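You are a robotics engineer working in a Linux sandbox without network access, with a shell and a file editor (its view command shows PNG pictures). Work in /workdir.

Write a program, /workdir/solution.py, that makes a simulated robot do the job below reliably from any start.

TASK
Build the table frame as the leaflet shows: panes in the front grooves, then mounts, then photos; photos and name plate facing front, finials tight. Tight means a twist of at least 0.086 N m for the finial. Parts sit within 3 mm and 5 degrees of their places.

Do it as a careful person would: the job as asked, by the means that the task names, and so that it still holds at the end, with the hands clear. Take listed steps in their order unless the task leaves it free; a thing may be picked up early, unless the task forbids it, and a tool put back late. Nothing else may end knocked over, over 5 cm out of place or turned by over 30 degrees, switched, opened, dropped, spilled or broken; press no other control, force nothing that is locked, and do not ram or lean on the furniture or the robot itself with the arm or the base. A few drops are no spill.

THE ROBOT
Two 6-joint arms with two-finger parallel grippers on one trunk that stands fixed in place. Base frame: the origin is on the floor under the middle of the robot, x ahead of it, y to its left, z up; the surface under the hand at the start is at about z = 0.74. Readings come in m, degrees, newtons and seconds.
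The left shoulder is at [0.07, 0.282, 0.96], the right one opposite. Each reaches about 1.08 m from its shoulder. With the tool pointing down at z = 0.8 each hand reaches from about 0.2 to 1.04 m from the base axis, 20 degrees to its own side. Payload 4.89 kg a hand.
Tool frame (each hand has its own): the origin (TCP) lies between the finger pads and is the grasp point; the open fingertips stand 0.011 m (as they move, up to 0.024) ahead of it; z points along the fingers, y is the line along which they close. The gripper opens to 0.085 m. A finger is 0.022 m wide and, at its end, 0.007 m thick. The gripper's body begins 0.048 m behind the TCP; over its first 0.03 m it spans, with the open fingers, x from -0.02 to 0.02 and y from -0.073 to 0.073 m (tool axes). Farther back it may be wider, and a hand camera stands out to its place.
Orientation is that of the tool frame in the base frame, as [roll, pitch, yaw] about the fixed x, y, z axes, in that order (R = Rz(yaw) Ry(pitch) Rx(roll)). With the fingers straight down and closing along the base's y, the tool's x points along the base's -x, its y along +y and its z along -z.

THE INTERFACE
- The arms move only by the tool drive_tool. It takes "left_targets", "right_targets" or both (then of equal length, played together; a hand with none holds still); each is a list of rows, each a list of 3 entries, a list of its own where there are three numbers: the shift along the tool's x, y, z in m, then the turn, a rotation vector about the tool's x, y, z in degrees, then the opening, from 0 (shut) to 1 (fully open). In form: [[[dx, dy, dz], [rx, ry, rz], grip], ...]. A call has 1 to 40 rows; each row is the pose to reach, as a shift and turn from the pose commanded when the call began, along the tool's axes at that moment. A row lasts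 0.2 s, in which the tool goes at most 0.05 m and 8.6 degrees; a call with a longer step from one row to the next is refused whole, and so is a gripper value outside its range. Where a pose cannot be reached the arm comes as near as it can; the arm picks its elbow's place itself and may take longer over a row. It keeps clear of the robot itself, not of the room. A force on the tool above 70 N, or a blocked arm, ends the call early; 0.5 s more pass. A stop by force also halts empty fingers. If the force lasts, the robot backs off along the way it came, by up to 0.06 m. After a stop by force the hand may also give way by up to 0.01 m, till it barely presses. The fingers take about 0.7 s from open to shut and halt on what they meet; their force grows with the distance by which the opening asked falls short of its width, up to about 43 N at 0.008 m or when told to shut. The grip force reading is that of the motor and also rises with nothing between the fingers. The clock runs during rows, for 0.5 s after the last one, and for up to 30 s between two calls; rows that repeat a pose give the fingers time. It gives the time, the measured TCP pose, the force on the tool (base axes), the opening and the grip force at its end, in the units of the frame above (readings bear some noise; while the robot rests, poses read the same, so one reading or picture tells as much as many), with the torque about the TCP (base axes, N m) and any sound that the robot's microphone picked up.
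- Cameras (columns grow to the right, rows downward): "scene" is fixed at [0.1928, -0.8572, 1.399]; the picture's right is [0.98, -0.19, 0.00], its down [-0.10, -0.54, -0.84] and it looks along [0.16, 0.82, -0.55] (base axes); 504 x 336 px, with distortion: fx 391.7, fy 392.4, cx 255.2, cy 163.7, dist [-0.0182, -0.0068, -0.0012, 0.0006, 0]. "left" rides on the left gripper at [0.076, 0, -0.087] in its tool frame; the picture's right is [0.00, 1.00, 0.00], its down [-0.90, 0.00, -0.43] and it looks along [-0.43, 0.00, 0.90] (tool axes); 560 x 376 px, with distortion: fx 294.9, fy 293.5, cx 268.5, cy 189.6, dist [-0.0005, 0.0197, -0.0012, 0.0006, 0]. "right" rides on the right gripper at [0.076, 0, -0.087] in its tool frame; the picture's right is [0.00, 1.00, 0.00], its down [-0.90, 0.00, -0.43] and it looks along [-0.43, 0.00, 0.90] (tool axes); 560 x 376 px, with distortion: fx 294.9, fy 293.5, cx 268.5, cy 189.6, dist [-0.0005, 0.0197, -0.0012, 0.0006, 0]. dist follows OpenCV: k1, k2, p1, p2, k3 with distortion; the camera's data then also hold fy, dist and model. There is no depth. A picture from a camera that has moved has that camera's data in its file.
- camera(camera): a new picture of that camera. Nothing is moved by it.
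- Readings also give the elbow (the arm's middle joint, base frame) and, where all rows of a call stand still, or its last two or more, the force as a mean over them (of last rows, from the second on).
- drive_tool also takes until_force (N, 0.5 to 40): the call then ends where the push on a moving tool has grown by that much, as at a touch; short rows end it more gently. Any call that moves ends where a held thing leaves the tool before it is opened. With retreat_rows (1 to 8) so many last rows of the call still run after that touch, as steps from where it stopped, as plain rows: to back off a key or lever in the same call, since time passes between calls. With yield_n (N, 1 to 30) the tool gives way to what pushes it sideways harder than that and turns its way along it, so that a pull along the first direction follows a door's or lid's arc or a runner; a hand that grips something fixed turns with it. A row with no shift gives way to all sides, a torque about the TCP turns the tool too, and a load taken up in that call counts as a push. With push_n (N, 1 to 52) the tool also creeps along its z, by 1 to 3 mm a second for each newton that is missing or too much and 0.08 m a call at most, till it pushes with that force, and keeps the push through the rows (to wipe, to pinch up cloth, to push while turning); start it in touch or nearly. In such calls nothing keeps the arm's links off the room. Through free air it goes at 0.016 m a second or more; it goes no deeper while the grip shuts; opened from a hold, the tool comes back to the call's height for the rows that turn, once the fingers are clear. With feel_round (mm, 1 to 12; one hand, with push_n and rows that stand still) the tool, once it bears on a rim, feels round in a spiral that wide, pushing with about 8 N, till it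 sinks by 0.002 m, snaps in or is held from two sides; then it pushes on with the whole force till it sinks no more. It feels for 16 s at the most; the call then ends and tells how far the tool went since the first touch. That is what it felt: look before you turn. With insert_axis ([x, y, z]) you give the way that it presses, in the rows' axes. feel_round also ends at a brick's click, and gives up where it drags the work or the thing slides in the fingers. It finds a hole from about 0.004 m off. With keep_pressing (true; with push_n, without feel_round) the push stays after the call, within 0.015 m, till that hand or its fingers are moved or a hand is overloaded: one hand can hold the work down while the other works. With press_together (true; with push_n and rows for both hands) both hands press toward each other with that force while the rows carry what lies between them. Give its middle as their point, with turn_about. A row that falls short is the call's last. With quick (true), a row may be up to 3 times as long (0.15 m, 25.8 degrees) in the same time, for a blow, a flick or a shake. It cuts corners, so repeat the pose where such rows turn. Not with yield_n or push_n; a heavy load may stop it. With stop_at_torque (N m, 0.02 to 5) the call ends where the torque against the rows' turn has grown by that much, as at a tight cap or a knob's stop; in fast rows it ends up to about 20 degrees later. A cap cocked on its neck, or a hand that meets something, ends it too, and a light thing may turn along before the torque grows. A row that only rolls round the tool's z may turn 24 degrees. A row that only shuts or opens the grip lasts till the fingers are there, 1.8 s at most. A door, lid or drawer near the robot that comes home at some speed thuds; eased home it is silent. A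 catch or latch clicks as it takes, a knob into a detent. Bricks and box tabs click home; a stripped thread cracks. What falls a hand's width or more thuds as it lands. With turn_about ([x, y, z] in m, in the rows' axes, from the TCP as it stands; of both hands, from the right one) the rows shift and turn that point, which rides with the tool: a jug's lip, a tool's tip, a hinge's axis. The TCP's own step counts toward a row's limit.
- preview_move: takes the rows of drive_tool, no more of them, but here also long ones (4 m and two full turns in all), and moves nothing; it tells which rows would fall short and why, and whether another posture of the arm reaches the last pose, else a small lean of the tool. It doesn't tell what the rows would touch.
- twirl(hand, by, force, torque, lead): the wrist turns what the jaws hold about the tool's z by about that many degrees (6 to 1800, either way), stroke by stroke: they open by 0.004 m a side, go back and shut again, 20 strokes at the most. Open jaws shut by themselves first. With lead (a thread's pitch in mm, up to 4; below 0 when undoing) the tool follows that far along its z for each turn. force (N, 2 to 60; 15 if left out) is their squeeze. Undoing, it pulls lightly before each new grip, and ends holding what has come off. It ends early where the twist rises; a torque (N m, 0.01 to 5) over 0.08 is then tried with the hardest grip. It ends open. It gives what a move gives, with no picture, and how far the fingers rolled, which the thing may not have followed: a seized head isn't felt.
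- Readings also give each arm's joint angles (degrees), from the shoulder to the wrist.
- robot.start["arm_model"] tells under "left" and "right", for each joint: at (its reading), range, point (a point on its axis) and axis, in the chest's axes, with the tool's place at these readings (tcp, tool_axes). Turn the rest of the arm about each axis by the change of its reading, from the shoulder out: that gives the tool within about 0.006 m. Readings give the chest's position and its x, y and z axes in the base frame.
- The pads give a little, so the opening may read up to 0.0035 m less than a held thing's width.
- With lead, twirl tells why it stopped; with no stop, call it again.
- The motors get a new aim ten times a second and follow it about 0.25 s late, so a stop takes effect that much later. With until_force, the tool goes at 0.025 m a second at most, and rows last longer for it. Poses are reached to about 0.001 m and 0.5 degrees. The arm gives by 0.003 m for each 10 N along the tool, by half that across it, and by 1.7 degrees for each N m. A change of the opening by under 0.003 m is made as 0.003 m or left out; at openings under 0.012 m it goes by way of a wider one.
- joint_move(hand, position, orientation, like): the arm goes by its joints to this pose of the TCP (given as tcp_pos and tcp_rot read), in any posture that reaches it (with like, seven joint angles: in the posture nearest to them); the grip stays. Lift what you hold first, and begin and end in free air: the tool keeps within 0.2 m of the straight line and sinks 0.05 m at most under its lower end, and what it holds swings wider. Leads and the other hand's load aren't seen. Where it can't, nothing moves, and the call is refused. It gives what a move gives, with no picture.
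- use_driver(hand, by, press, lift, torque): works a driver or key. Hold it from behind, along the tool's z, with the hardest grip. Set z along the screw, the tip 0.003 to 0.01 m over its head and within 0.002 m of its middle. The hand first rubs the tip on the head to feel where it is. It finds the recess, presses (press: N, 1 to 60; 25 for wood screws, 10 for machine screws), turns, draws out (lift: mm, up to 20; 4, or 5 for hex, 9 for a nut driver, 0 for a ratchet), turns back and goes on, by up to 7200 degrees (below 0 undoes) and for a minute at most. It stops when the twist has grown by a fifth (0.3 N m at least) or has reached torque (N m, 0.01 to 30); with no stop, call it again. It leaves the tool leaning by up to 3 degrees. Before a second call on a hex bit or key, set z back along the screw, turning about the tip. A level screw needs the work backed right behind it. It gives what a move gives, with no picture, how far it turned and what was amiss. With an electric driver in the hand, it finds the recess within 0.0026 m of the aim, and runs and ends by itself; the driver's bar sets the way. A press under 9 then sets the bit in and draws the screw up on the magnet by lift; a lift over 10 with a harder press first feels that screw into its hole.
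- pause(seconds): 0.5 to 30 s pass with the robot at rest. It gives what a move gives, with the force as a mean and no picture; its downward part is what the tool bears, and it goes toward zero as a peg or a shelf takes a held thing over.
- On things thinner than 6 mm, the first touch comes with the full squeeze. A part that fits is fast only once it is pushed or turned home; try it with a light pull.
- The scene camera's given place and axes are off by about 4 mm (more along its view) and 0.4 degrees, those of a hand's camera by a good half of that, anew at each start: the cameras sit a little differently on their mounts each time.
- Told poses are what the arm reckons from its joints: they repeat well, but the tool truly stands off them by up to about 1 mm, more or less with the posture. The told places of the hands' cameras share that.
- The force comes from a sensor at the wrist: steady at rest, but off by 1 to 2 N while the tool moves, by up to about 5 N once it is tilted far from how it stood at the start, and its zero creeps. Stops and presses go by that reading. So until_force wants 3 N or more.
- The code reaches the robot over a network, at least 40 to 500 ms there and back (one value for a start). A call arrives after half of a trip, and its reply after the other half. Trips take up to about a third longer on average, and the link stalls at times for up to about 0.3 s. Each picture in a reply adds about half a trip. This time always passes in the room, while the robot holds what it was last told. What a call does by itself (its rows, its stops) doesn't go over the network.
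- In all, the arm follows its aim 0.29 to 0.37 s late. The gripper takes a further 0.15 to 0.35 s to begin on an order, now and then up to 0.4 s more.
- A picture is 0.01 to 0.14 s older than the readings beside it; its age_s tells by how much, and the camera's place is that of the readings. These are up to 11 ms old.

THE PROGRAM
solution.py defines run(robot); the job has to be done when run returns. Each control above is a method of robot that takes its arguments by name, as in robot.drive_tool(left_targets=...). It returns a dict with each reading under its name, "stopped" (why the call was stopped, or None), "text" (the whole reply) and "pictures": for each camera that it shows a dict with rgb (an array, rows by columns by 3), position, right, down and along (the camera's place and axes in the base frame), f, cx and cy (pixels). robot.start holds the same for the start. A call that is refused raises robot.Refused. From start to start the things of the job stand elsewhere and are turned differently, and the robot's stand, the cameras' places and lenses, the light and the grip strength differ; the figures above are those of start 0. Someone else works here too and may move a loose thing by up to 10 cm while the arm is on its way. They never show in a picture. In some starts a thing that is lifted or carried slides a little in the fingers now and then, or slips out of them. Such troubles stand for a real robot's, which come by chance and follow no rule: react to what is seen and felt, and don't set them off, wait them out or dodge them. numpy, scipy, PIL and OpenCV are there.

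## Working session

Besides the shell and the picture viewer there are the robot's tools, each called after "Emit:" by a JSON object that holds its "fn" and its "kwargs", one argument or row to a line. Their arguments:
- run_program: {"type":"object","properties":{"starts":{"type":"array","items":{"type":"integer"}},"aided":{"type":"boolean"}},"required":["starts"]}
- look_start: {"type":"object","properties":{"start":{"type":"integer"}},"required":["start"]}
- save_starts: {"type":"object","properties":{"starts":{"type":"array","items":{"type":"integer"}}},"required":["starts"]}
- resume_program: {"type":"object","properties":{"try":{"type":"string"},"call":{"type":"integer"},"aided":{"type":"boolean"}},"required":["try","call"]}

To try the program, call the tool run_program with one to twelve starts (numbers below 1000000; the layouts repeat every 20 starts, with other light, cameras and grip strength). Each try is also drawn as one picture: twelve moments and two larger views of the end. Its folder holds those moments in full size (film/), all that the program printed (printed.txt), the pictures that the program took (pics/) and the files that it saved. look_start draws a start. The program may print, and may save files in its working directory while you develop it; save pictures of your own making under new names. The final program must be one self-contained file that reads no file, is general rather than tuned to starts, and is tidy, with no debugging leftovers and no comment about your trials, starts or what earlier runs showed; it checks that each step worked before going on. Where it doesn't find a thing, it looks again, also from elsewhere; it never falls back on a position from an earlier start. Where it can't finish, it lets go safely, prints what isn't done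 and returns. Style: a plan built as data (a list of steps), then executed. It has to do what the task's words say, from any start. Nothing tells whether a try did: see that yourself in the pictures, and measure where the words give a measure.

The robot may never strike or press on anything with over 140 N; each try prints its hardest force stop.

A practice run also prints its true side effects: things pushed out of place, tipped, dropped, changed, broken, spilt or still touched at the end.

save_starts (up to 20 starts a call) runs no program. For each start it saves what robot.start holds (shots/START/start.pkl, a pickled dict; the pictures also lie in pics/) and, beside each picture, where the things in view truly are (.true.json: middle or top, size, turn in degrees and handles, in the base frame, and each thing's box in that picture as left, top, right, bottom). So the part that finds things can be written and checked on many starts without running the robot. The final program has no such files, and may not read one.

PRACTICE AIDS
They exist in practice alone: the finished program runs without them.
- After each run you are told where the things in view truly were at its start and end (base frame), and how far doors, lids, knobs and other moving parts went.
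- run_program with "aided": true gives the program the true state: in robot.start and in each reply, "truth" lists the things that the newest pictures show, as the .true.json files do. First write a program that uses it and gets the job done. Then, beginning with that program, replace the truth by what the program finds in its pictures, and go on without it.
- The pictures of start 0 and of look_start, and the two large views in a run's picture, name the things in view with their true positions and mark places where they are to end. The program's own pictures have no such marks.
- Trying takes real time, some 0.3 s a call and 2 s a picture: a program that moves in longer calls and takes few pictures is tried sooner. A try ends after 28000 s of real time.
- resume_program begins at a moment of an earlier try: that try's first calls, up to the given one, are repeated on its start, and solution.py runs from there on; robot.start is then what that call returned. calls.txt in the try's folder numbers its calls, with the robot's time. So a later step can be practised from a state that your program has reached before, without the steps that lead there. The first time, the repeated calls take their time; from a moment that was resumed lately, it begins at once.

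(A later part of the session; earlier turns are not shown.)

```bash
cd /workdir; cat src/e_cell.py src/f_handle.py
```

```text
# ---------------------------------------------------------------- the bench (mm from the middle of the base's top)

LOOKOUTS = [(0.40, 0.08), (0.30, 0.25), (0.52, 0.25)]
BASE_VIEWS = [(-60, 30, 280, 0, -10), (0, 130, 280, -90, 0), (-160, 120, 280, -35, 15)]
SIDE_VIEWS = [(-230, 250, 320, 10, 5), (-230, 400, 320, -10, 5), (-100, 420, 320, -20, 0),
              (10, 350, 320, 0, -5), (-100, 250, 320, 20, 0)]
FRONT_VIEWS = [(-130, 250, 280, -90, -5), (-230, 170, 270, -30, -5), (-190, 50, 280, 0, -20)]
ROUND_VIEWS = [(0, 0, 360, 0, -22), (-130, -100, 360, 20, -8), (-130, 100, 360, -30, -8), (10, 150, 360, -90, -5),
               (90, 60, 360, -90, -18), (70, -90, 360, -70, -28)]
SEARCH_PLACES = [(-100, 0), (-100, 300), (-100, -300), (60, 0), (60, 330), (60, -330)]
CLEAR = POST_HEIGHT + RAIL_HEIGHT + FINIAL_HEIGHT + 15
MAT, TABLE, BACK_OF_MAT = -BASE_HEIGHT, -BASE_HEIGHT - 12, 150


class Cell:
    """The robot, the base of the frame, and the parts: loose ones, fallen ones not yet found, and those built in."""

    def __init__(self, robot):
        self.robot, self.readings = robot, robot.start
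        self.arms = {1: Arm(self, "left"), -1: Arm(self, "right")}
        self.base, self.fixtures, self.first_pictures = None, [], []
        self.loose, self.fallen, self.built, self.failed_grips = [], [], {}, []

    def at(self, x=0.0, y=0.0, z=0.0, yaw=0.0):
        """A pose given in millimetres and degrees from the middle of the base's top."""
        return self.base.pose @ Pose(mm(x, y, z), turn(EZ, yaw))

    def hand_at(self, x, y, z, yaw=0.0, lean=0.0):
        return self.at(x, y, z) @ Pose(R=pointing(yaw, lean))

    def offset(self, pose):
        """Where a pose is from the middle of the base's top, in millimetres."""
        return self.base.pose.inverse()(pose.p) / MM

    def level(self, z):
        return self.base.pose.p[2] + z * MM

    def arm_for(self, pose):
        return self.arms[1 if self.offset(pose)[1] > 0 else -1]

    @property
    def frame(self):
        return [self.base, *self.built.values()]

    @property
    def known(self):
        return self.frame + self.fixtures + self.loose

    def obstacles(self, but=None):
        """Points on all that a hand has to keep off. What stands behind the mat counts as a wall."""
        wall = self.base.pose(np.mgrid[BACK_OF_MAT + 15:BACK_OF_MAT + 16, -500:501:12, MAT:130:12].reshape(3, -1).T * MM)
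        return cKDTree(np.vstack([wall] + [body.bulk for body in self.known if body is not but]))

    def spots(self, x_range, y_range, spacing, z=MAT):
        return self.base.pose(level_grid(mm(*x_range), mm(*sorted(y_range)), z * MM, spacing))

    def viewing_hand(self, arm, x, y, z, yaw, lean):
        """The hand's pose for this place of the camera, given as for the left arm and mirrored for the right."""
        hand = self.hand_at(x, y * arm.side, z, yaw * arm.side, lean)
        return hand.shifted(-hand.R @ CAMERA.p)

    def view(self, arm, *viewpoint):
        arm.go(self.viewing_hand(arm, *viewpoint))
        return arm.look()

    def park(self, arm):
        home = Pose((0.42, 0.45 * arm.side, 1.122), pointing(-45 * arm.side))
        if not arm.tool.near(home, 5, 5):
            arm.go(home)

    def tour(self, views, x=0.0, y=0.0):
        """The pictures of each arm from those of these views, counted from (x, y), that it can reach."""
        pictures = {side: [] for side in self.arms}
        for side, arm in self.arms.items():
            for dx, dy, *rest in views if y * side > -130 else []:
                viewpoint = x + dx, y * side + dy, *rest
                if arm.posture(self.viewing_hand(arm, *viewpoint)).in_reach:
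                    self.park(arm.other)
                    arm.opening = FULL_OPENING
                    pictures[side].append(self.view(arm, *viewpoint))
        return pictures

    def find_base(self):
        R = pointing(0, -20)
        for (x, y), arm in itertools.product(LOOKOUTS, self.arms.values()):
            self.park(arm.other)
            arm.go(Pose((x, y * arm.side, 1.24) - R @ CAMERA.p, R))
            pose = find_board([arm.look()], 80, 360, 0.78)
            if pose:
                self.base = Body("base", base_shape(), pose)
                return
        raise Trouble("the base of the frame is nowhere to be seen")

    def side_parts(self, pictures):
        found = []
        for side in pictures:
            spots = self.spots((-200, BACK_OF_MAT), (170 * side, 470 * side), 2.5)
            for finder in (find_posts, find_sheets):
                found += finder(pictures[side], spots, self.base.pose.R)
        return found

    def front_parts(self, pictures):
        pictures = pictures[1] + pictures[-1]
        found = find_finials(pictures, self.spots((-280, -50), (-330, 330), 2), self.frame)
        if ("rail", 0) not in self.built:
            found += find_rail(pictures, self.level(MAT), self.frame)
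        return found + find_plate(pictures, self.spots((-270, -50), (-120, 120), 2), self.base.pose.R)

    def note(self, found):
        """Take what was found in place of what was known of these kinds."""
        kinds = {part.name for _, part in found}
        self.loose = [part for part in self.loose if part.name not in kinds] + [part for _, part in found]
        print("  found", [(p.name[:6], round(s, 2), *np.round(self.offset(p.pose)[:2]).astype(int).tolist(), int(p.pose.tilt)) for s, p in found])  #D

    def survey(self):
        """Find the base, fit the cameras to it, and find the parts and what they stand in."""
        self.find_base()
        pictures = self.tour(BASE_VIEWS + SIDE_VIEWS)
        self.first_pictures = pictures[1] + pictures[-1]
        if calibrate([self.base], self.first_pictures) < 0.6:
            raise Trouble("what looked like the base does not have its shape")
        self.note(self.side_parts({side: pictures[side][len(BASE_VIEWS):] for side in pictures}))
        calibrate([self.base] + self.loose, self.first_pictures)
        pictures = self.tour(FRONT_VIEWS)
        self.first_pictures += pictures[1] + pictures[-1]
        self.note(self.front_parts(pictures))
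        self.fixtures = [Body("jig", jig_shape(), self.base.pose)]
        self.fixtures += [Body("holder", holder_shape(part.name), part.pose)
                          for part in self.loose if part.name not in ("rail", "finial")]
        for picture in self.first_pictures:
            picture.slopes.clear()

    def lose(self, part, pose):
        """Note that a part is out of hand and has to be found again; it was last at this pose."""
        for arm in self.arms.values():
            if arm.load is part:
                arm.load = None
        self.loose = [other for other in self.loose if other is not part]
        part.pose = pose
        self.fallen.append(part)

    def seek(self, part, seat=None):
        """Look all round the place where a part was last. If found, it joins the loose parts; returns whether it was."""
        x, y, _ = self.offset(Pose(part.middle))
        pictures = self.tour(ROUND_VIEWS, np.clip(x, -100, 60), np.clip(y, -420, 420))
        pictures = pictures[1] + pictures[-1]
        print("  VIEWS", repr(part.name), [p.call for p in pictures])  #D
        fit(pictures, self.frame + self.loose, {picture.slack: spread(0.5, 0.05) for picture in pictures})
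        found = self.find_upright(part, pictures, seat) or self.find_stray(part.name, pictures, x, y)
        if found:
            ways = [Pose()] if part.name.endswith(("post", "finial")) else ways_round(part.name)
            part.pose = min((found.pose @ way for way in ways), key=lambda pose: np.linalg.norm(part.pose.step_to(pose)[3:]))
            part.astray = not part.pose.near(part.home, 2.5, 3)
            print("  sought", part.name, self.offset(part.pose), pp(part.pose)[3:], part.astray)  #D
            self.loose.append(part)
        return bool(found)

    def find_upright(self, part, pictures, seat):
        """The part, if it has fallen straight down: into its seat, or back to where it came from."""
        guesses = [(part.home, grid(x=(3, 1), y=(5, 1), pitch=(4, 0.5)))]
        if seat and np.linalg.norm((part.pose.p - seat.p)[:2]) < 30 * MM:
            guesses.insert(0, (seat, grid()))
        for guess, sideways in guesses:
            found = Part(part.name, guess)
            share = settle(found, pictures, spread(1, 1.5), self.known, [(grid(z=(24, 0.5)), 0.05), (sideways, 0.05)])
            print("  guess", round(share, 2), st(guess.step_to(found.pose)))  #D
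            if share > 0.6 and guess.step_to(found.pose)[2] > -2 * MM:
                return found
        return None

    def find_stray(self, kind, pictures, x, y):
        if kind != "finial":
            low, high = self.at(x - 250, y - 280, TABLE - 4).p, self.at(min(x + 250, 280), y + 280, 290).p
            return locate(kind, pictures, self.first_pictures, low, high, self.known)
        found = []
        for z in (MAT, TABLE, 0, POST_HEIGHT + RAIL_HEIGHT):
            x_range = (-45, 45) if z >= 0 else (-260, 260)
            found += find_finials(pictures, self.spots(x_range, (y - 260, y + 260), 2, z), self.frame)
        known = np.array([body.pose.p for body in self.known])
        print("  finials", [(round(s, 2), *np.round(self.offset(p.pose)).astype(int).tolist(), int(p.pose.tilt)) for s, p in distinct(found)])  #D
        return next((finial for _, finial in distinct(found) if cdist(known, [finial.pose.p]).min() > 10 * MM), None)

    def nearest(self, kind, pose):
        """The loose part of this kind to use at a pose, one that is astray before all others.
        If none is known, it is looked for where such parts stand, and then all over the bench."""
        def at_hand():
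            parts = [part for part in self.loose if part.name == kind]
            return min(parts, key=lambda part: (not part.astray, np.linalg.norm(part.pose.p - pose.p)), default=None)

        in_front = kind in ("rail", "finial", "name plate")
        finder, usual = (self.front_parts, FRONT_VIEWS) if in_front else (self.side_parts, SIDE_VIEWS)
        for views in (usual, FRONT_VIEWS + SIDE_VIEWS):
            if not at_hand():
                self.note(finder(self.tour(views)))
        if at_hand() or any(self.seek(Part(kind, self.at(x, y, MAT))) for x, y in SEARCH_PLACES):
            return at_hand()
        raise Missing(f"no {kind} is to be seen")


# ---------------------------------------------------------------- taking parts

Grip = namedtuple("Grip", "hand opening width")
Grip.__doc__ = """The hand's pose in a part's axes, how far it opens for it and how wide the part is there (mm)."""


def usual_grip(kind, arm, facing=0):
    """The grip in which a part is built in; facing is the yaw of its seat."""
    R = pointing(-90 * arm.side - facing)
    if kind.endswith("post"):
        return Grip(Pose(mm(0, 0, POST_HEIGHT - 8), R), 38, POST_DEPTH)
    if kind == "rail":
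        return Grip(Pose(mm(0, 0, 2 + fingertip(RAIL_WIDTH)), R), 36, RAIL_WIDTH)
    if kind == "finial":
        return Grip(Pose(mm(0, 0, 6 - FINIAL_WAIST + fingertip(FINIAL_WIDTH)), R), 34, FINIAL_WIDTH)
    if kind == "name plate":
        return Grip(backed(Pose(mm(0, 0, 16), pointing(0, 22)), fingertip(PLATE_WIDTH)), FULL_OPENING, PLATE_WIDTH)
    depth = 24 if kind.endswith("photo") else 17
    return Grip(Pose(mm(0, 0, SHEET_HEIGHT + fingertip(3) - depth), R), 20, SIZES[kind][0])


def inspect(cell, arm, part):
    """Look at a loose part closely from two sides, since it may have been moved."""
    cell.park(arm.other)
    arm.opening = FULL_OPENING
    x, y, _ = cell.offset(part.pose)
    top = cell.offset(Pose(part.pose(part.shape.points).max(axis=0)))[2]
    pictures = []
    for back, yaw in ((30, -45), (0, -90)):
        hand = cell.hand_at(min(x - back, -110) if top < 20 else x - back, y, top + 75, yaw * arm.side)
        arm.go(hand, 0 if pictures else cell.level(CLEAR + 30))
        pictures.append(arm.look())
    before = part.pose  #D
    if part.name == "finial":
        share, seen = settle_finial(pictures, cell.at(x, y, MAT).p)
        part.pose = seen.pose
    else:
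        share = refine(part, pictures, cell.frame, yaw=2 if part.name == "rail" else 6)
    print("  inspect", part.name, round(share, 2), cell.offset(part.pose), st(before.step_to(part.pose)))  #D
    if share < 0.45:
        cell.loose = [other for other in cell.loose if other.name != part.name]
        raise Trouble(f"the {part.name} is no longer where it was")
    part.home = part.pose


def roomy_grip(cell, arms, part, grips, enough=3.0):
    """The first of the grips, and the arm for it, with enough room (mm) on the way in; else the roomiest."""
    obstacles = cell.obstacles(but=part if part.name == "finial" else None)
    floor = min(cell.level(MAT), part.bulk[:, 2].min()) - 2 * MM
    most, best = 0.5, None
    for grip, arm in itertools.product(grips, arms):
        hand, room = part.pose @ grip.hand, enough
        if hand.R[2, 2] > -0.45 or any(hand.near(failed, 8, 12) for failed in cell.failed_grips):
            continue
        for back, up in ((0, 0), (12, 0), (25, 0), (50, 0), (50, 30), (50, 60), (50, 100)):
            room = min(room, arm.room(backed(hand, back).shifted(mm(0, 0, up)), grip.opening, obstacles, floor))
            if room <= most:
                break
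        else:
            most, best = room, (arm, grip)
            if room == enough:
                break
    if not best:
        raise Missing(f"the {part.name} lies where the fingers cannot get at it")
    print("  room", round(most, 1), best[0].name, pp(best[1].hand), best[1][1:], (part.pose @ best[1].hand).R[:, 2])  #D
    return best


def take(cell, arm, part, grip, height=0.0):
    """Come in along the fingers and grip the part; it then lies square between the pads."""
    hand, arm.opening = part.pose @ grip.hand, grip.opening
    arm.go(backed(hand, 50), height)
    stopped = arm.move(hand, step=10, until_force=8)
    if stopped and not arm.tool.near(hand, 3, 3):
        raise Trouble(f"the fingers met something on the way to the {part.name}")
    arm.grip(0)
    print("  take", part.name, round(arm.width, 1), st(hand.step_to(arm.tool)), arm.reading("ft_force"), arm.reading("grip_force"))  #D
    arm.least_width = 0.4 * grip.width
    if arm.width < max(grip.width - 3.5, arm.least_width):
        raise Trouble(f"the fingers did not get hold of the {part.name}")
    held, pads = arm.tool.inverse() @ part.pose, Pose(mm(0, 0, fingertip(grip.width) - 8))
    across = held.R[:, np.abs(held.R[1]).argmax()]
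    held = pads @ Pose(R=swing(across * np.sign(across[1]), EY)) @ pads.inverse() @ held
    arm.load, arm.drift = part, Pose()
    arm.held = held.shifted(-EY * held(mm(0, 0, SIZES[part.name][2] / 2))[1])
    cell.loose = [other for other in cell.loose if other is not part]


def pick_up(cell, arms, part, grips):
    """Take a part by the first of these grips that has room, and lift it. Returns the arm."""
    arm, grip = roomy_grip(cell, arms, part, grips)
    cell.park(arm.other)
    hand = part.pose @ grip.hand
    try:
        take(cell, arm, part, grip, cell.level(CLEAR + 70) if part.astray else 0)
    except Trouble:
        cell.failed_grips += [hand] if part.astray else []
        cell.lose(part, part.pose)
        raise
    if part.astray:
        arm.look(); cell.robot.camera(camera="scene"); print("  gripped", REC.n)  #D
        arm.shift(z=80, step=5, until_force=25)
        arm.look(); print("  lifted", REC.n, arm.width, arm.reading("ft_force"), st(hand.step_to(arm.tool)))  #D
    else:
        arm.move(backed(arm.aim, 60) if part.name == "rail" else arm.aim.shifted(mm(0, 0, 40)), step=10)
    return arm


def fetch(cell, kind, seat):
    """Get a part of this kind into a hand, in its usual grip. Returns the arm."""
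    facing = 180 * (seat.R[:, 0] @ cell.base.pose.R[:, 0] < 0)
    for arm in cell.arms.values():
        if arm.load:
            return regrip(cell, arm, facing)
    part = cell.nearest(kind, seat)
    arm = cell.arm_for(part.pose)
    if not part.astray:
        inspect(cell, arm, part)
        usual = usual_grip(kind, arm, facing)
        shifts = [Pose(mm(0, y, 25 * np.sin(lean * DEG)), turn(EY, -lean)) for lean in (0, 4, 8, 12) for y in (0, 15, -15)]
        grips = [usual._replace(hand=shift @ usual.hand) for shift in shifts] if kind == "rail" else [usual]
        with contextlib.suppress(Missing):
            return pick_up(cell, [arm], part, grips)
    part.astray = True
    return regrip(cell, pick_up(cell, [arm, arm.other], part, all_grips(kind)), facing)


# ---------------------------------------------------------------- putting parts in

Fitting = namedtuple("Fitting", "above entry span play")
Fitting.__doc__ = """How a part goes in (mm): it is watched at the height above and engages at the height entry;
it does so up to span either side of its middle, and has to be steady within play along x and y."""
NUDGES = [(0, 0), (0, 0), (0.5, 0), (-0.5, 0), (0, 0.8), (0, -0.8), (1, 0), (-1, 0), (0, 0), (0, 0)]


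def carry(cell, arm, pose):
    """Bring the load to this pose, passing over everything."""
    lowest = arm.load_pose(arm.load.shape.points)[:, 2].min()
    clear = 25 if arm.load.name == "name plate" else CLEAR
    arm.go(arm.hand_for(pose), arm.tool.p[2] + cell.level(clear) - lowest)


def both_views(cell, arm, viewpoint):
    """Pictures of both hands, set right by the edges of the frame."""
    arm.other.opening = FULL_OPENING
    pictures = [arm.look(), cell.view(arm.other, *viewpoint)]
    slacks = {picture.slack: spread(0.7, 0.08) for picture in pictures}
    fit(pictures, cell.frame, slacks, [arm.load] if arm.load else [], reaches=(2, 1.2, 0.9))
    return pictures


def viewpoint_for(cell, arm, kind, seat):
    """From where the other hand's camera watches a part go into its seat."""
    special = {"rail": (-190, 200, 290, -45, 35), "name plate": (-120, 270, 150, -70, 35)}
    return special.get(kind, (-170, cell.offset(seat)[1] * arm.other.side + 150, 278, -40, 32))


def watch(cell, arm, viewpoint, unsure=False):
    """Measure with both cameras how the load sits in the hand; it may have slid along the pads."""
    part = arm.load
    part.pose = arm.load_pose
    pictures = both_views(cell, arm, viewpoint)
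    arm.drift = pictures[0].drift
    part.pose = arm.load_pose
    if unsure:
        search(part, pictures, arm.held.own_steps(grid(x=(20, 2), z=(20, 2), pitch=(24, 1.5))), cell.frame, blur=1.6)
    own = np.abs(arm.held.R.T)
    freedom = np.concatenate([own @ mm(1, 0.3, 1), own @ (0.15, 0.4, 0.15) * DEG * (3 if unsure else 1)])
    in_hand = (arm.drift @ arm.tool).inverse() @ part.pose
    slides = in_hand.own_steps(grid(x=(8, 1), z=(10, 1), pitch=(6, 0.5)))
    share = settle(part, pictures, freedom, cell.frame, [(grid(z=(12, 0.5)), 0.02), (slides, 0.08)])
    print("  watch", round(share, 2), st(arm.load_pose.step_to(part.pose)), round(arm.width, 1), REC.n)  #D
    if share < 0.42:
        raise Trouble(f"the {part.name} cannot be made out in the hand")
    arm.held = (arm.drift @ arm.tool).inverse() @ part.pose
    return pictures


def steady(arm, goal, fitting):
    """Bring the load over the goal. The arm's steps are coarser than the play, so it tries till one fits."""
    target = arm.hand_for(goal)
    stopped = arm.move(target, step=4, until_force=4)
    for count in range(10):
        error = goal.step_to(arm.load_pose)
        skew = abs(error[5]) * fitting.span
        if stopped or (np.abs(error[:2]) / MM + (skew, 0) < fitting.play).all():
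            break
        target = target.shifted(-0.7 * goal.R @ (error[:3] * (1, 1, 0)))
        wiggle = turn(EZ, 1.5 * (-1) ** count * (skew > 0.6 * fitting.play[0]))
        arm.drive([target @ Pose(mm(0, 0, -6), wiggle)] * 2 + [target.shifted(mm(0, 0, 3)), target, target])
    print("  steady", count, bool(stopped), st(goal.step_to(arm.load_pose)))  #D
    return stopped


def feel_in(cell, arm, seat, fitting):
    """Lower the load from above its seat till it has engaged; where it misses, measure anew."""
    carry(cell, arm, seat @ Pose(mm(0, 0, fitting.above)))
    for nudge in NUDGES:
        watch(cell, arm, viewpoint_for(cell, arm, arm.load.name, seat))
        arm.move(arm.hand_for(seat @ Pose(mm(*nudge, fitting.above))))
        stopped = (steady(arm, seat @ Pose(mm(*nudge, fitting.entry + 3)), fitting)
                   or arm.shift(z=-3 - min(7, fitting.entry - 2), step=1, until_force=4))
        print("  probe", nudge, bool(stopped), st(seat.step_to(arm.load_pose)), arm.reading("ft_force"))  #D
        if not stopped:
            return
        arm.shift(z=fitting.above - height_over(arm, seat), step=5)
    raise Trouble(f"the {arm.load.name} does not go in")


def height_over(arm, seat):
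    return seat.step_to(arm.load_pose)[2] / MM


def lower(arm, seat, height=0.0, force=None):
    """Go on down to this height over the seat; with a force, till the load bears on its seat."""
    arm.shift(z=height + 2 * bool(force) - height_over(arm, seat), step=5, until_force=8)
    if force:
        arm.shift(z=-5 - force / 2, step=1, until_force=force)
    short = height_over(arm, seat) - height
    print("  lower", st(seat.step_to(arm.load_pose)), arm.reading("ft_force"))  #D
    if short > 7:
        raise Trouble(f"the {arm.load.name} sticks {short:.0f} mm short of its place")


def release(cell, arm, opening, distance=60):
    """Let go and draw back. The part counts as fallen till it has been seen in its place."""
    part = arm.load
    cell.lose(part, arm.load_pose)
    arm.grip(opening)
    arm.move(backed(arm.aim, distance), step=15)
    return part


def confirm(cell, arm, part, seat):
    """See that the part sits at its seat."""
    arm.grip(FULL_OPENING)
    pictures = both_views(cell, arm, viewpoint_for(cell, arm, part.name, seat))
    part.pose = seat
    share = settle(part, pictures, spread(1, [0.5, 0.5, 1.5]), cell.frame, [(grid(z=(24, 0.5)), 0.05)])
    print("  confirm", part.name, round(share, 2), st(seat.step_to(part.pose)), REC.n, cell.readings["clock"])  #D
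    if share < 0.5 or not part.pose.near(seat, 2.5, 4):
        raise Trouble(f"the {part.name} does not sit right")
    cell.fallen.remove(part)
    return part
```

```bash
cd /workdir; cat src/g_recover.py src/h_steps.py src/y_plan.py src/z_run.py; cat dev/rec.py dev/e9.py dev/e10.py
```

```text
# ---------------------------------------------------------------- parts that lie askew

SHOWING_HEIGHT = 370


@functools.lru_cache
def all_grips(kind):
    """Every way to grip a part over one of its edges, the surest first.

    A thin part can also be scooped: the hand is skewed against it, so one finger gets under its raised edge."""
    size, axes, grips = np.array(SIZES[kind], float), np.eye(3), []
    for (across, inward, along), sign, flip in itertools.product(itertools.permutations(range(3)), (1, -1), (1, -1)):
        width, reach = size[across], size[along] / 2 - 13
        if width > 40:
            continue
        y, z = flip * axes[across], sign * axes[inward]
        wanted = -40 if kind.endswith("post") and along == 2 else 0
        places = [place for place in range(-120, 121, 20) if abs(place) <= max(reach, 0)]
        depths = [size[inward] + 0.7] if size[inward] < 4 else [d for d in (18, 14, 10, 7) if d < size[inward]]
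        skews = (0, 20, -20, 35, -35, 45, -45) if width < 4 else (0,)
        for place, depth, slant, skew, play in itertools.product(places, depths, (0, 25, -25, 45, -45), skews, (6, 3, 2)):
            middle = size[2] / 2 * EZ + place * axes[along] + z * (depth - size[inward]) / 2
            R = np.c_[np.cross(y, z), y, z] @ turn(EY, slant) @ turn(EX, skew)
            opening = round(width / np.cos(skew * DEG) + depth * abs(np.sin(skew * DEG)) + 2 * play)
            cost = abs(place - wanted) / 40 + abs(slant) / 20 + abs(skew) / 20 - depth / 4 - play / 2
            hand = backed(Pose(middle * MM, R), fingertip(width) - depth / 2 * np.cos(skew * DEG))
            grips.append((cost, Grip(hand, opening, width)))
    return [grip for _, grip in sorted(grips, key=lambda pair: pair[0])]


def examine(cell, arm):
    """Show both sides of the load to the other hand's camera, to see how and which way round it is held."""
    part, ways = arm.load, ways_round(arm.load.name)
    merits = np.zeros(len(ways))
    for yaw in (-90, 90):
        cell.park(arm.other)
        arm.go(cell.hand_at(0, 0, SHOWING_HEIGHT, yaw * arm.side))
        pictures = watch(cell, arm, (-170, 150, SHOWING_HEIGHT, -40, 32), unsure=True)
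        merits += [likeness(pictures, Part(part.name, part.pose @ way)) for way in ways]
    print("  examine", merits, pp(arm.held))  #D
    cell.park(arm.other)
    if merits.max() > merits[0] + 0.1:
        arm.held = arm.held @ ways[merits.argmax()]


def meeting(cell, giver, has, wanted):
    """A pose of the giving hand, which has the part in one grip, at which the other can take it by the wanted one.
    The two hands lean toward each other, high over the frame. None if the grips do not go together."""
    taker = has.hand.inverse() @ wanted.hand
    if not 55 < taker.tilt < 125:
        return None
    own = hand_shape(round(has.width) + 12).bulk
    if min(hand_shape(wanted.opening).distance(backed(taker, back).inverse()(own)) for back in (0, 25, 50)) < 5 * MM:
        return None
    across, up = unit(EZ - taker.R[:, 2]) * giver.other.side, -unit(EZ + taker.R[:, 2])
    for yaw in (0, 25, -25):
        hand = cell.at(-40, 0, SHOWING_HEIGHT, yaw) @ Pose(R=[np.cross(across, up), across, up]) @ Pose(-taker.p / 2)
        if giver.posture(hand).in_reach and giver.other.posture(hand @ taker).in_reach:
            return hand
    return None


def hand_over(cell, giver, grips):
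    """Pass the load to the other hand, by the first of these grips that the giving hand leaves free."""
    taker, part, has = giver.other, giver.load, Grip(giver.held.inverse(), 0, giver.width)
    for grip in grips:
        hand = meeting(cell, giver, has, grip)
        if hand:
            break
    else:
        raise Trouble(f"the {part.name} cannot be passed to the other hand")
    print("  hand over", pp(grip.hand), grip[1:], pp(hand))  #D
    giver.go(hand)
    part.pose, taker.opening = giver.load_pose, grip.opening
    taker.go(backed(part.pose @ grip.hand, 130))
    taker.move(backed(part.pose @ grip.hand, 50))
    take(cell, taker, part, grip)
    taker.look(); cell.robot.camera(camera="scene")  #D
    giver.load = None
    giver.grip(min(giver.width + 12, FULL_OPENING))
    giver.move(backed(giver.aim, 130), step=15)
    cell.park(giver)
    return taker


def regrip(cell, arm, facing):
    """Pass the load from hand to hand till one of them has it in its usual grip. Returns that arm."""
    kind = arm.load.name
    alike = ways_round(kind)[:{"mount": 4, "pane": 4, "rail": 4, "double post": 2}.get(kind, 1)]
    examine(cell, arm)
    for _ in range(4):
        own, others = (usual_grip(kind, hand, facing) for hand in (arm, arm.other))
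        for way in alike:
            if (arm.held @ way).inverse().near(own.hand, 22 if kind == "rail" else 9, 13):
                arm.held, arm.load.astray = arm.held @ way, False
                return arm
        direct = [others._replace(hand=way @ others.hand) for way in alike]
        roundabout = (grip for grip in all_grips(kind) if meeting(cell, arm.other, grip, own))
        arm = hand_over(cell, arm, itertools.chain(direct, roundabout))
    raise Trouble(f"the {kind} cannot be turned the right way")


def stand_up(cell, finial):
    """Move a finial to a free spot; if it is gripped across, the hand tips so that it comes onto its foot."""
    grips = []
    for yaw, lean, roll in itertools.product(range(0, 360, 15), (25, 15, 0, -25), (0, 20, -20)):
        R = finial.pose.R.T @ turn(EZ, np.arctan2(*finial.pose.R[1::-1, 2]) / DEG + yaw) @ pointing(0, lean) @ turn(EX, roll)
        hand = backed(Pose(R=R), fingertip(FINIAL_WIDTH) - 8.5 + 14 * abs(np.sin(lean * DEG)) + abs(roll) / 4)
        cost = angle_between(-R[:, 2], EZ) + 60 * abs(R[2, 1]) + 60 * (R[2, 0] < -0.45) + abs(roll)
        grips.append((cost, Grip(hand, 38 if abs(R[2, 1]) > 0.5 else 34, FINIAL_WIDTH)))
    grips = [grip for _, grip in sorted(grips, key=lambda pair: pair[0])]
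    arm = cell.arm_for(finial.pose)
    arm = pick_up(cell, [arm, arm.other] if finial.astray else [arm], finial, grips)
    axis, obstacles = arm.held.R[:, 2], cell.obstacles()
    upright = -np.arctan2(axis[0], -axis[2]) / DEG
    leans = [lean for lean in (np.clip(upright, -70, 25), -55) if abs(lean - upright) < 22 and abs(axis[1]) < 0.3] + [0]
    for lean, y, x in itertools.product(leans, (120, 90, 150, 60, 30, 0, -30), (-115, -100, -135)):
        R = cell.base.pose.R @ pointing(90 * arm.side, lean)
        hand = Pose(cell.at(x, y * arm.side, MAT + FINIAL_WAIST).p - R @ arm.held.p, R)
        if min(arm.room(hand.shifted(mm(0, 0, up)), 34, obstacles, cell.level(MAT - 6)) for up in (0, 30, 60)) > 6:
            break
    else:
        raise Trouble("there is no room to set the finial down")
    print("  stand", upright, lean, pp(arm.held), cell.offset(hand))  #D
    arm.go(hand.shifted(mm(0, 0, 110)), cell.level(CLEAR + 60))
    arm.move(hand.shifted(mm(0, 0, 10)), step=15, until_force=6)
    arm.shift(z=-22, step=1, until_force=4)
    print("  stood", cell.offset(arm.load_pose), arm.reading("ft_force"))  #D
    release(cell, arm, 34, 35)
    cell.fallen.remove(finial)
    cell.loose.append(finial)
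    finial.astray = False
    arm.shift(z=100)


def stand_back(cell):
    """Open empty fingers and park both hands."""
    for arm in sorted(cell.arms.values(), key=lambda arm: arm.load is not None):
        arm.aim = arm.tool
        if not arm.load and arm.opening == 0:
            arm.grip(min(arm.width + 10, FULL_OPENING))
        arm.move(arm.aim.shifted(mm(0, 0, 40)) if arm.load else backed(arm.aim, 50), step=10)
        cell.park(arm)


def put_down(cell):
    """Set what a parked hand holds down where it came from or, failing that, right under the hand."""
    for arm in cell.arms.values():
        if arm.load:
            above = arm.hand_for(arm.load.home).shifted(mm(0, 0, CLEAR + BASE_HEIGHT))
            if above.R[2, 2] < -0.9 and arm.posture(above).in_reach:
                arm.go(above)
            arm.shift(z=-400, step=4, until_force=4)
            release(cell, arm, min(arm.width + 12, FULL_OPENING))
            cell.park(arm)


# ---------------------------------------------------------------- the steps

TIGHT = 0.12


def post_tops(cell):
    posts = {place: part for (kind, place), part in cell.built.items() if kind.endswith("post")}
    return np.array([cell.offset(posts[place].pose @ Pose(mm(0, 0, POST_HEIGHT))) for place in sorted(posts)])


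def seat_for(cell, kind, place):
    """Where a part belongs. Parts that go on the posts follow these as they were seen to stand."""
    if kind.endswith("post"):
        return cell.at(0, POST_Y[place], 0, 180 if place == len(POST_Y) - 1 else 0)
    if kind == "name plate":
        return cell.at(SLOT_X, 0, -SLOT_DEPTH)
    tops = post_tops(cell)
    if kind == "finial":
        return cell.at(*tops[place] + (0, 0, RAIL_HEIGHT + FINIAL_WAIST))
    if kind == "rail":
        slope, x = np.polyfit(tops[:, 1], tops[:, 0], 1)
        return cell.at(x, tops[:, 1].mean(), POST_HEIGHT, -np.arctan(slope) / DEG)
    (x, y, _), (dx, dy, _) = tops[place:place + 2].mean(axis=0), tops[place] - tops[place + 1]
    groove = {"pane": -1, "mount": 0}.get(kind, 1)
    return cell.at(x + groove * GROOVE_PITCH, y, 0, -np.arctan2(dx, dy) / DEG)


def set_post(cell, kind, seat):
    arm = fetch(cell, kind, seat)
    feel_in(cell, arm, seat, Fitting(TENON + 12, TENON, 6, (0.45, 0.45)))
    lower(arm, seat, force=15)
    return confirm(cell, arm, release(cell, arm, 38), seat)


def slide_sheet(cell, kind, seat):
    """A sheet with a neighbour behind it is let go just above that one, and slides down the rest."""
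    arm = fetch(cell, kind, seat)
    feel_in(cell, arm, seat, Fitting(POST_HEIGHT + STUD + 12, POST_HEIGHT, SHEET_WIDTH / 2, (0.45, 0.6)))
    if kind.endswith("photo"):
        lower(arm, seat, force=5)
    else:
        tips = arm.held.inverse()(mm((-11, 0, fingertip(3)), (11, 0, fingertip(3))))[:, 2].min() / MM
        lower(arm, seat, height=SHEET_HEIGHT - tips + 1.5)
    return confirm(cell, arm, release(cell, arm, 14), seat)


def lay_rail(cell, kind, seat):
    arm = fetch(cell, kind, seat)
    feel_in(cell, arm, seat, Fitting(STUD + 12, STUD, POST_Y[0], (0.7, 0.5)))
    lower(arm, seat, force=10)
    return confirm(cell, arm, release(cell, arm, 36), seat)


def set_plate(cell, kind, seat):
    """The slot is too close to the frame for fingers on the plate's faces, so they hold its ends."""
    arm = fetch(cell, kind, seat)
    feel_in(cell, arm, seat, Fitting(SLOT_DEPTH + 12, SLOT_DEPTH, PLATE_WIDTH / 2, (0.5, 0.4)))
    lower(arm, seat, force=6)
    return confirm(cell, arm, release(cell, arm, FULL_OPENING), seat)


def fetch_finial(cell, seat):
    """Get a finial into a hand from straight above; one that lies is stood on its foot first. Returns the arm."""
    for arm in cell.arms.values():
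        if arm.load:
            return arm
    finial = cell.nearest("finial", seat)
    for _ in range(4):
        arm = cell.arm_for(finial.pose)
        if not finial.astray:
            inspect(cell, arm, finial)
        if finial.pose.tilt < 20:
            finial.pose, usual = Pose(finial.pose.p), usual_grip("finial", arm)
            grips = [usual._replace(hand=Pose(R=turn(EZ, yaw * arm.side)) @ usual.hand) for yaw in (0, 20, -20, 45, 70, 90)]
            with contextlib.suppress(Missing):
                pick_up(cell, [arm], finial, grips)
                arm.held = Pose(arm.held.p, usual.hand.R.T)
                return arm
        stand_up(cell, finial)
    raise Trouble("the finial does not stay on its foot")


def screw_finial(cell, kind, seat):
    """Set the finial on the end of its stud and twirl it down till the twist has risen."""
    thread = STUD - RAIL_HEIGHT
    fitting = Fitting(thread + 12, thread, 0, (0.5, 0.5))
    started = [part for part in cell.loose if np.linalg.norm((part.pose.p - seat.p)[:2]) < 3 * MM]
    if started:
        arm, finial = cell.arm_for(seat), started[0]
        cell.park(arm.other)
        finial.pose = Pose([*seat.p[:2], finial.pose.p[2]], seat.R)
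        take(cell, arm, finial, usual_grip(kind, arm))
    else:
        arm = fetch_finial(cell, seat)
        carry(cell, arm, seat @ Pose(mm(0, 0, fitting.above)))
        watch(cell, arm, viewpoint_for(cell, arm, kind, seat))
        cell.park(arm.other)
        steady(arm, seat @ Pose(mm(0, 0, thread + 3)), fitting)
        arm.shift(z=-12, step=1, until_force=4)
        print("  on stud", st(seat.step_to(arm.load_pose)))  #D
    finial, centred = arm.load, arm.tool
    cell.lose(finial, arm.load_pose)
    arm.opening = FINIAL_WIDTH + 9
    for _ in range(4):
        reply = arm.call("twirl", hand=arm.name, by=900, lead=1.0, torque=TIGHT)
        print("  twirl", st(centred.step_to(arm.tool)), reply["stopped"])  #D
        arm.aim = arm.tool
        if reply["stopped"]:
            break
        arm.move(Pose([*centred.p[:2], arm.tool.p[2]], centred.R))
    if "torque" not in (reply["stopped"] or ""):
        raise Trouble("the finial does not come tight")
    arm.move(backed(arm.aim, 60), step=15)
    return confirm(cell, arm, finial, seat)


# ---------------------------------------------------------------- the plan

Step = namedtuple("Step", "action kind place")

PLAN = [
    Step(set_post, "double post", 2), Step(set_post, "end post", 3),
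    Step(set_post, "double post", 1), Step(set_post, "end post", 0),
    Step(slide_sheet, "hill photo", 0), Step(slide_sheet, "boat photo", 1), Step(slide_sheet, "sunset photo", 2),
    *(Step(slide_sheet, "mount", bay) for bay in range(3)),
    *(Step(slide_sheet, "pane", bay) for bay in range(3)),
    Step(lay_rail, "rail", 0),
    *(Step(screw_finial, "finial", place) for place in (1, 0, 2, 3)),
    Step(set_plate, "name plate", 0),
]
ATTEMPTS = 8


def perform(cell, step):
    """Do one step. After a mishap the hands stand back, what has fallen is found, and the step is tried anew."""
    seat = seat_for(cell, step.kind, step.place)
    for attempt in range(ATTEMPTS):
        try:
            if attempt:
                stand_back(cell)
            if attempt in (3, 6):
                put_down(cell)
            while cell.fallen:
                part = cell.fallen[0]
                found = cell.seek(part, seat)
                cell.fallen.remove(part)
                if found and step.kind != "finial" and part.pose.near(seat, 2.5, 4):
                    cell.loose.remove(part)
                    return part, seat
            return step.action(cell, step.kind, seat), seat
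        except (Trouble, cell.robot.Refused) as trouble:
            print(f"{step.kind} {step.place + 1}: {trouble}")
    raise Missing(f"the {step.kind} could not be fitted in {ATTEMPTS} attempts")


def build(cell):
    for step in PLAN:
        if (step.kind, step.place) not in cell.built:
            print("STEP", step.kind, step.place, REC.n)  #D
            part, seat = perform(cell, step)
            part.pose = Pose([*part.pose.p[:2], seat.p[2]], seat.R)
            cell.built[step.kind, step.place] = part
            cell.failed_grips.clear()
            snapshot(cell, PLAN.index(step))  #D


def run(robot):
    cell = Cell(robot)
    try:
        cell.survey()
        build(cell)
    except (Trouble, Missing, robot.Refused) as trouble:
        print(f"Stopping: {trouble}")
    for tidy_up in (stand_back, put_down) if cell.base else ():
        with contextlib.suppress(Trouble, robot.Refused):
            tidy_up(cell)
    undone = [f"{step.kind} {step.place + 1}" for step in PLAN if (step.kind, step.place) not in cell.built]
    print("Not done: " + ", ".join(undone) if undone else "The frame is built.")


import pickle as _pk, time as _tm, base64 as _b64
class Rec:
    def __init__(s, r):
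        global REC
        REC=s; s.r=r; s.start=r.start; s.Refused=r.Refused; s.log=[('start',{},s.strip(r.start))]; s.t0=_tm.time(); s.n=0; s.fits=[]; s.states=[]
    def strip(s,o):
        o=dict(o); o['pictures']={c:{k:v for k,v in p.items() if k!='rgb'} for c,p in o.get('pictures',{}).items()}; return o
    def __getattr__(s,name):
        f=getattr(s.r,name)
        def g(**kw):
            o=f(**kw); s.n+=1
            s.log.append((name,kw,s.strip(o)))
            if name not in('camera','preview_move') and (VERBOSE or (o.get('stopped') and 'as much as was asked' not in o['text']) or 'sound' in o['text'] or 'heard' in o['text']):
                h=kw.get('hand') or ('left' if 'left_targets' in kw else 'right')
                extra=[l for l in o['text'].split('\n') if not l.startswith(('left','right','chest','clock','truth','done'))]
                print('     #%d %s %s t=%.0f'%(s.n,name[:5],h[0],o['clock']),np.round(np.array(o[h+'_tcp_pos'])*1000,1),o[h+'_tcp_rot'],'F',o[h+'_ft_force'],'w',o[h+'_gripper_width'],' | '.join(l for l in extra if not l.startswith(('hardest press','stops so far','strokes'))).replace('; the commanded pose is now the measured one','')[:300])
            return o
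        return g
    def save(s):
        _pk.dump(s.log,open('log.pkl','wb')); _pk.dump(s.fits,open('fits.pkl','wb')); _pk.dump(s.states,open('states.pkl','wb'))
VERBOSE=False
import builtins as _bi
_DBG=open('dbg.txt','w')
def print(*a):
    _bi.print(*a,file=_DBG,flush=True)
np.set_printoptions(precision=2, suppress=True, linewidth=200)
np.set_printoptions(legacy='1.25') if np.__version__[0]=='2' else 0
def st(s): return np.concatenate([s[:3]*1000,s[3:]/DEG])
def pp(P): return np.concatenate([P.p*1000,rotvec(P.R)/DEG])
_look=Arm.look
def _look2(self):
    p=_look(self); p.call=REC.n; return p
Arm.look=_look2
_fit=fit
def fit(pictures,bodies,free,*a,**k):
    r=_fit(pictures,bodies,free,*a,**k)
    REC.fits.append((REC.n,[(p.call,p.pose.p,p.pose.R) for p in pictures if p.told.p[2]<5],[(b.name,b.pose.p,b.pose.R,r[b]) for b in bodies if b.name!='pads']))
    return r
def _P(P): return (P.p.tolist(),P.R.tolist())
def _B(b): return (b.name,_P(b.pose),_P(b.home),b.astray)
def _U(t):
    b=Part(t[0],Pose(*t[1])); b.home=Pose(*t[2]); b.astray=t[3]; return b
def snapshot(cell,tag):
    REC.states.append((tag,REC.n,dict(base=_P(cell.base.pose),loose=[_B(b) for b in cell.loose],fallen=[_B(b) for b in cell.fallen],built={tuple(k):_B(b) for k,b in cell.built.items()},
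        fixtures=[(b.shape.blocks.tolist(),_P(b.pose)) for b in cell.fixtures],
        arms={s:(_P(a.mount.pose),_P(a.aim),a.opening,a.load and (_B(a.load),_P(a.held),a.least_width)) for s,a in cell.arms.items()})))
    REC.save()
def restore(cell,d):
    cell.base=Body('base',base_shape(),Pose(*d['base'])); cell.loose=[_U(t) for t in d['loose']]; cell.fallen=[_U(t) for t in d['fallen']]; cell.built={k:_U(t) for k,t in d['built'].items()}
    cell.fixtures=[]
    for blocks,P in d['fixtures']:
        sh=Shape(); sh.blocks=np.array(blocks); cell.fixtures.append(Body('fixture',sh,Pose(*P)))
    for s,(m,aim,o,load) in d['arms'].items():
        a=cell.arms[s]; a.mount.pose=Pose(*m); a.aim=Pose(*aim); a.opening=o
        if load: a.load=_U(load[0]); a.held=Pose(*load[1]); a.least_width=load[2]
_seek=Cell.seek
def _seek2(self,part,seat=None):
    snapshot(self,'seek%d'%REC.n); return _seek(self,part,seat)
Cell.seek=_seek2
import traceback
_call=Arm.call
FUSE=[None]
def _call2(self,control,**kw):
    key=self.name+'_targets'
    if FUSE[0] is not None and self.load and self.opening==0 and key in kw:
        rows=kw[key]
        if FUSE[0]<len(rows):
            k=int(FUSE[0]); FUSE[0]=None
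            rows=[r if i<k else [r[0],r[1],min(1,(self.width+7)/85)] for i,r in enumerate(rows[:k+4])]
            rows+=[rows[-1]]*2
            self.cell.readings=self.cell.robot.drive_tool(**{key:rows})
            print('  DROP',self.load.name,self.cell.offset(self.load_pose))
            self.aim=self.tool; self.cell.lose(self.load,self.load_pose); raise Trouble('dropped')
        FUSE[0]-=len(rows)
    return _call(self,control,**kw)
Arm.call=_call2
def run(robot):
    r=Rec(robot); cell=Cell(r); rng=np.random.default_rng(int(robot.start['pictures']['left']['f']*100)+SEED)
    try:
        if STATE: restore(cell,STATE)
        else: cell.survey(); snapshot(cell,'survey')
        for i,step in enumerate(PLAN):
            if (step.kind,step.place) in cell.built or i in SKIP: continue
            FUSE[0]=int(rng.integers(2,16) if rng.random()<0.85 else rng.integers(14,26)) if rng.random()<RATE(i) and not cell.fallen else None
            print('STEP',i,step.kind,step.place,FUSE,r.n)
            try:
                part,seat=perform(cell,step)
                part.pose=Pose([*part.pose.p[:2],seat.p[2]],seat.R); cell.built[step.kind,step.place]=part; cell.failed_grips.clear()
            except Missing as e:
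                print('  GAVE UP',e); FUSE[0]=None
                if i<4: break
                stand_back(cell); put_down(cell); cell.fallen.clear()
                for p in cell.loose:
                    if p.astray and p.name!='finial': cell.fixtures.append(p)
                cell.loose=[p for p in cell.loose if not p.astray]
                for p in cell.fixtures:
                    if not len(p.shape.blocks): p.shape.blocks=np.zeros((1,2,3))
            snapshot(cell,i)
        stand_back(cell)
    except Exception: print(traceback.format_exc())
    finally: r.save()
import traceback
def run(robot):
    r=Rec(robot); cell=Cell(r)
    try:
        try:
            if STATE: restore(cell,STATE)
            else: cell.survey(); snapshot(cell,'survey')
            build(cell)
        except (Trouble, Missing, robot.Refused) as trouble:
            print(f"Stopping: {trouble}"); print(traceback.format_exc())
        for tidy_up in (stand_back, put_down) if cell.base else ():
            with contextlib.suppress(Trouble, robot.Refused):
                tidy_up(cell)
        print('UNDONE',[f"{step.kind} {step.place + 1}" for step in PLAN if (step.kind, step.place) not in cell.built])
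    except Exception: print(traceback.format_exc())
    finally: r.save()
```

```bash
cd /workdir; cat dev/t29.py dev/h.py dev/cases.py dev/t26.py dev/dbg.sh; nproc; free -g | head -2
```

```text
exec(open('/workdir/dev/cases.py').read().split("if __name__")[0])
exec(open('/workdir/src/h_steps.py').read()); 
import builtins
last=None
for run,tag,kind,calls in cases(sys.argv[1]):
    if len(sys.argv)>2 and not re.search(sys.argv[2],run+tag+kind): continue
    cell=load(run,tag)
    if not cell.fallen: continue
    if last!=run: F=first(cell); last=run
    cell.first_pictures=F
    P=[pic(cell,c) for c in calls]; part=cell.fallen[0]
    step=[s for s in PLAN if s.kind==kind and (s.kind,s.place) not in cell.built]
    seat=seat_for(cell,kind,step[0].place) if step else None
    T=truth_of(cell,kind,P)
    cell.tour=lambda *a: {1:P,-1:[]}
    out=[]; print=lambda *a: out.append(' '.join(str(x) for x in a))
    t=time.time(); ok=cell.seek(part,seat); print=builtins.print
    err=min([np.linalg.norm(x-part.middle)*1000 for x in T],default=-1)
    print(run[4:],tag,kind,'OK' if ok and 0<=err<3 else 'BAD' if ok else 'MISS',round(err,1),[cell.offset(Pose(t)).round().astype(int).tolist() for t in T][:2],'g',[o.split()[1] for o in out if 'guess' in o],[re.search(r'\[.*?\]',o).group(0) for o in out if 'locate' in o],round(time.time()-t),flush=True)
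    for p in F: p.slopes.clear()
exec(open('/workdir/dev/replay.py').read())
import types
REC=types.SimpleNamespace(n=0)
_src=open('/workdir/dev/rec.py').read()
exec(_src[_src.index('def _U('):_src.index('def snapshot')]); exec(_src[_src.index('def restore'):_src.index('_seek=')])
@functools.lru_cache(2)
def rundata(run):
    f=glob.glob('/workdir/runs/%s'%run)[0]
    log=pickle.load(open(f+'/log.pkl','rb'))
    files=[x for x in sorted(glob.glob(f+'/pics/*.png'),key=lambda x:int(os.path.basename(x).split('_')[0])) if not os.path.basename(x).startswith('000')]
    cams=[i for i,l in enumerate(log) if l[0]=='camera']
    return log,dict(zip(cams,files[len(files)-len(cams):])),pickle.load(open(f+'/states.pkl','rb')),open(f+'/dbg.txt').read()
def load(run,tag):
    log,files,S,_=rundata(run); t,n,d=[s for s in S if str(s[0])==str(tag)][0]
    o=[l[2] for l in log[:n+1] if 'left_tcp_pos' in l[2]][-1]
    cell=Cell(types.SimpleNamespace(start=o)); restore(cell,d); cell.run=run; return cell
def pic(cell,call):
    log,files,_,_=rundata(cell.run); keep=cell.readings
    cell.readings=[l[2] for l in log[:call+1] if 'left_tcp_pos' in l[2]][-1]
    h=log[call][1]['camera']; data=dict(log[call][2]['pictures'][h]); data['rgb']=cv2.imread(files[call])[:,:,::-1]
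    cell.robot.camera=lambda camera: {'pictures':{h:data}}
    p=cell.arms[1 if h=='left' else -1].look(); p.call=call; p.truth=log[call][2].get('truth'); cell.readings=keep; return p
def first(cell):
    log,files,S,_=rundata(cell.run); return [pic(cell,c) for c in sorted(files) if c<=S[0][1]][1:]
exec(open('/workdir/dev/h.py').read())
import re,ast
TR={'double post':'double grooved post','end post':'end post','pane':'small pane','mount':'small window mount','rail':'top rail'}
def cases(pat):
    for f in sorted(glob.glob('/workdir/runs/'+pat)):
        run=f.split('/')[-1]; log,files,S,dbg=rundata(run)
        seeks=[s for s in S if str(s[0]).startswith('seek')]
        for m in re.finditer(r"VIEWS '([a-z ]+)' (\[.*\])",dbg):
            calls=ast.literal_eval(m.group(2))
            if not calls: continue
            tag=[s for s in seeks if s[1]<calls[0]][-1][0]
            yield run,tag,m.group(1),calls
def truth_of(cell,kind,pics):
    out={}
    for p in pics:
        for t in p.truth or []:
            if t['name']==TR.get(kind,kind) and 'centre' in t: out[tuple(np.round(t['centre'],3))]=t
    known=[b.pose(mm(0,0,SIZES[b.name][2]/2)) for b in [*cell.built.values(),*cell.loose] if b.name==kind]
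    return [np.array(k) for k in out if all(np.linalg.norm(np.array(k)-q)>0.004 for q in known)]
if __name__=='__main__':
    for run,tag,kind,calls in cases(sys.argv[1]):
        cell=load(run,tag); P=[pic(cell,c) for c in calls]
        print(run,tag,kind,len(calls),'last',cell.offset(cell.fallen[0].pose).round() if cell.fallen else None,[cell.offset(Pose(t)).round() for t in truth_of(cell,kind,P)])
from replay import *
# offline check of grips / hand-over logic
class REC: n=0
log,pics,c0=loadlog('012_start3')
S=pickle.load(open('/workdir/runs/012_start3/states.pkl','rb'))
class R: start=log[0][2]
cell=Cell(R); d=S[3][2] if len(S)>3 else S[-1][2]; d=[s for s in S if s[0]==3][0][2]
cell.base=Body('base',base_shape(),Pose(*d['base'])); cell.loose=[Part(n,Pose(*p)) for n,p in d['loose']]; cell.built={k:Part(n,Pose(*p)) for k,(n,p) in d['built'].items()}
cell.fixtures=[Body('jig',jig_shape(),cell.base.pose)]+[Body('holder',holder_shape(n),Pose(*p)) for n,p in S[0][2]['loose']]
def test(kind,pose,remove):
    old=cell.loose; part=Part(kind,pose); cell.loose=[p for p in old if p.name not in remove]+[part]
    t=time.time(); g=all_grips(kind); print(kind,len(g),'%.1f'%(time.time()-t),end=' ')
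    try:
        arm=cell.arm_for(pose); arm,grip=roomy_grip(cell,[arm,arm.other],part,g); print('   t %.1f'%(time.time()-t))
        alike = ways_round(kind)[:{"mount": 4, "pane": 4, "rail": 4, "double post": 2}.get(kind, 1)]
        for _ in range(4):
            own,others=(usual_grip(kind,h,0) for h in(arm,arm.other))
            if any((grip.hand.inverse()@w).inverse().near(own.hand,22 if kind=='rail' else 9,13) for w in alike): print('    usual'); break
            direct=[others._replace(hand=w@others.hand) for w in alike]
            rb=(g_ for g_ in all_grips(kind) if meeting(cell,arm.other,g_,own))
            for g2 in itertools.chain(direct,rb):
                h=meeting(cell,arm,grip,g2)
                if h: break
            else: print('    NO MEETING'); break
            print('    pass',pp(g2.hand),g2[1:],'twists',round(arm.posture(h).twist),round(arm.other.posture(h@grip.hand.inverse()@g2.hand).twist),'%.1f'%(time.time()-t)); arm,grip=arm.other,g2
    except Missing as e: print(e,'%.1f'%(time.time()-t))
    cell.loose=old
test('hill photo',cell.at(-110,-372,-10.5)@Pose(R=turn(EY,90)),['hill photo'])
test('hill photo',cell.at(-45,-372,-10.5)@Pose(R=turn(EY,66)),['hill photo'])
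test('pane',cell.at(-100,365,-10.5,20)@Pose(R=turn(EY,90)),['pane'])
test('mount',cell.at(20,300,-28.5,10)@Pose(R=turn(EY,90)),['pane','mount'])
test('end post',cell.at(-100,60,-20,80)@Pose(R=turn(EX,90))@Pose(R=turn(EX,0)),[])
test('end post',cell.at(-100,200,-20,10)@Pose(R=turn(EX,90)),[])
test('double post',cell.at(-100,200,-18.8,100)@Pose(R=turn(EY,90)),[])
test('rail',cell.at(-110,0,-17,5)@Pose(R=turn(EY,90)),[])
test('name plate',cell.at(-130,0,-29,5)@Pose(R=turn(EY,90)),[])
test('name plate',cell.at(-130,0,-29,5)@Pose(R=turn(EY,-90)),[])
#!/bin/bash
# show only the steps in which something happened
python3 - "$@" <<'P'
import sys,glob,re
for pat in sys.argv[1:]:
  for d in sorted(glob.glob('/workdir/runs/'+pat)):
    print('==',d.split('/')[-1])
    blocks=re.split(r'(?m)^(?=STEP)',open(d+'/dbg.txt').read())
    for b in blocks:
        if re.search(r'VIEWS|Traceback|GAVE|Stopping|\d: ',b):
            for l in b.splitlines():
                if re.match(r'  (steady|lower|twirl|on stud|found|gripped|VIEWS)',l) or 'twist at' in l or ('probe' in l and 'False' in l): continue
                l=re.sub(r'(\.\d)\d+(?=[ \],])',lambda m:m.group(0) if abs(1)and len(m.group(0))<4 and l.split()[0] in('locate','guess','watch','confirm','inspect','examine','finials') else m.group(1),l)
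                print(re.sub(r' +',' ',l)[:170])
P
2
               total        used        free      shared  buff/cache   available
Mem:               3           0           3           0           0           3
```

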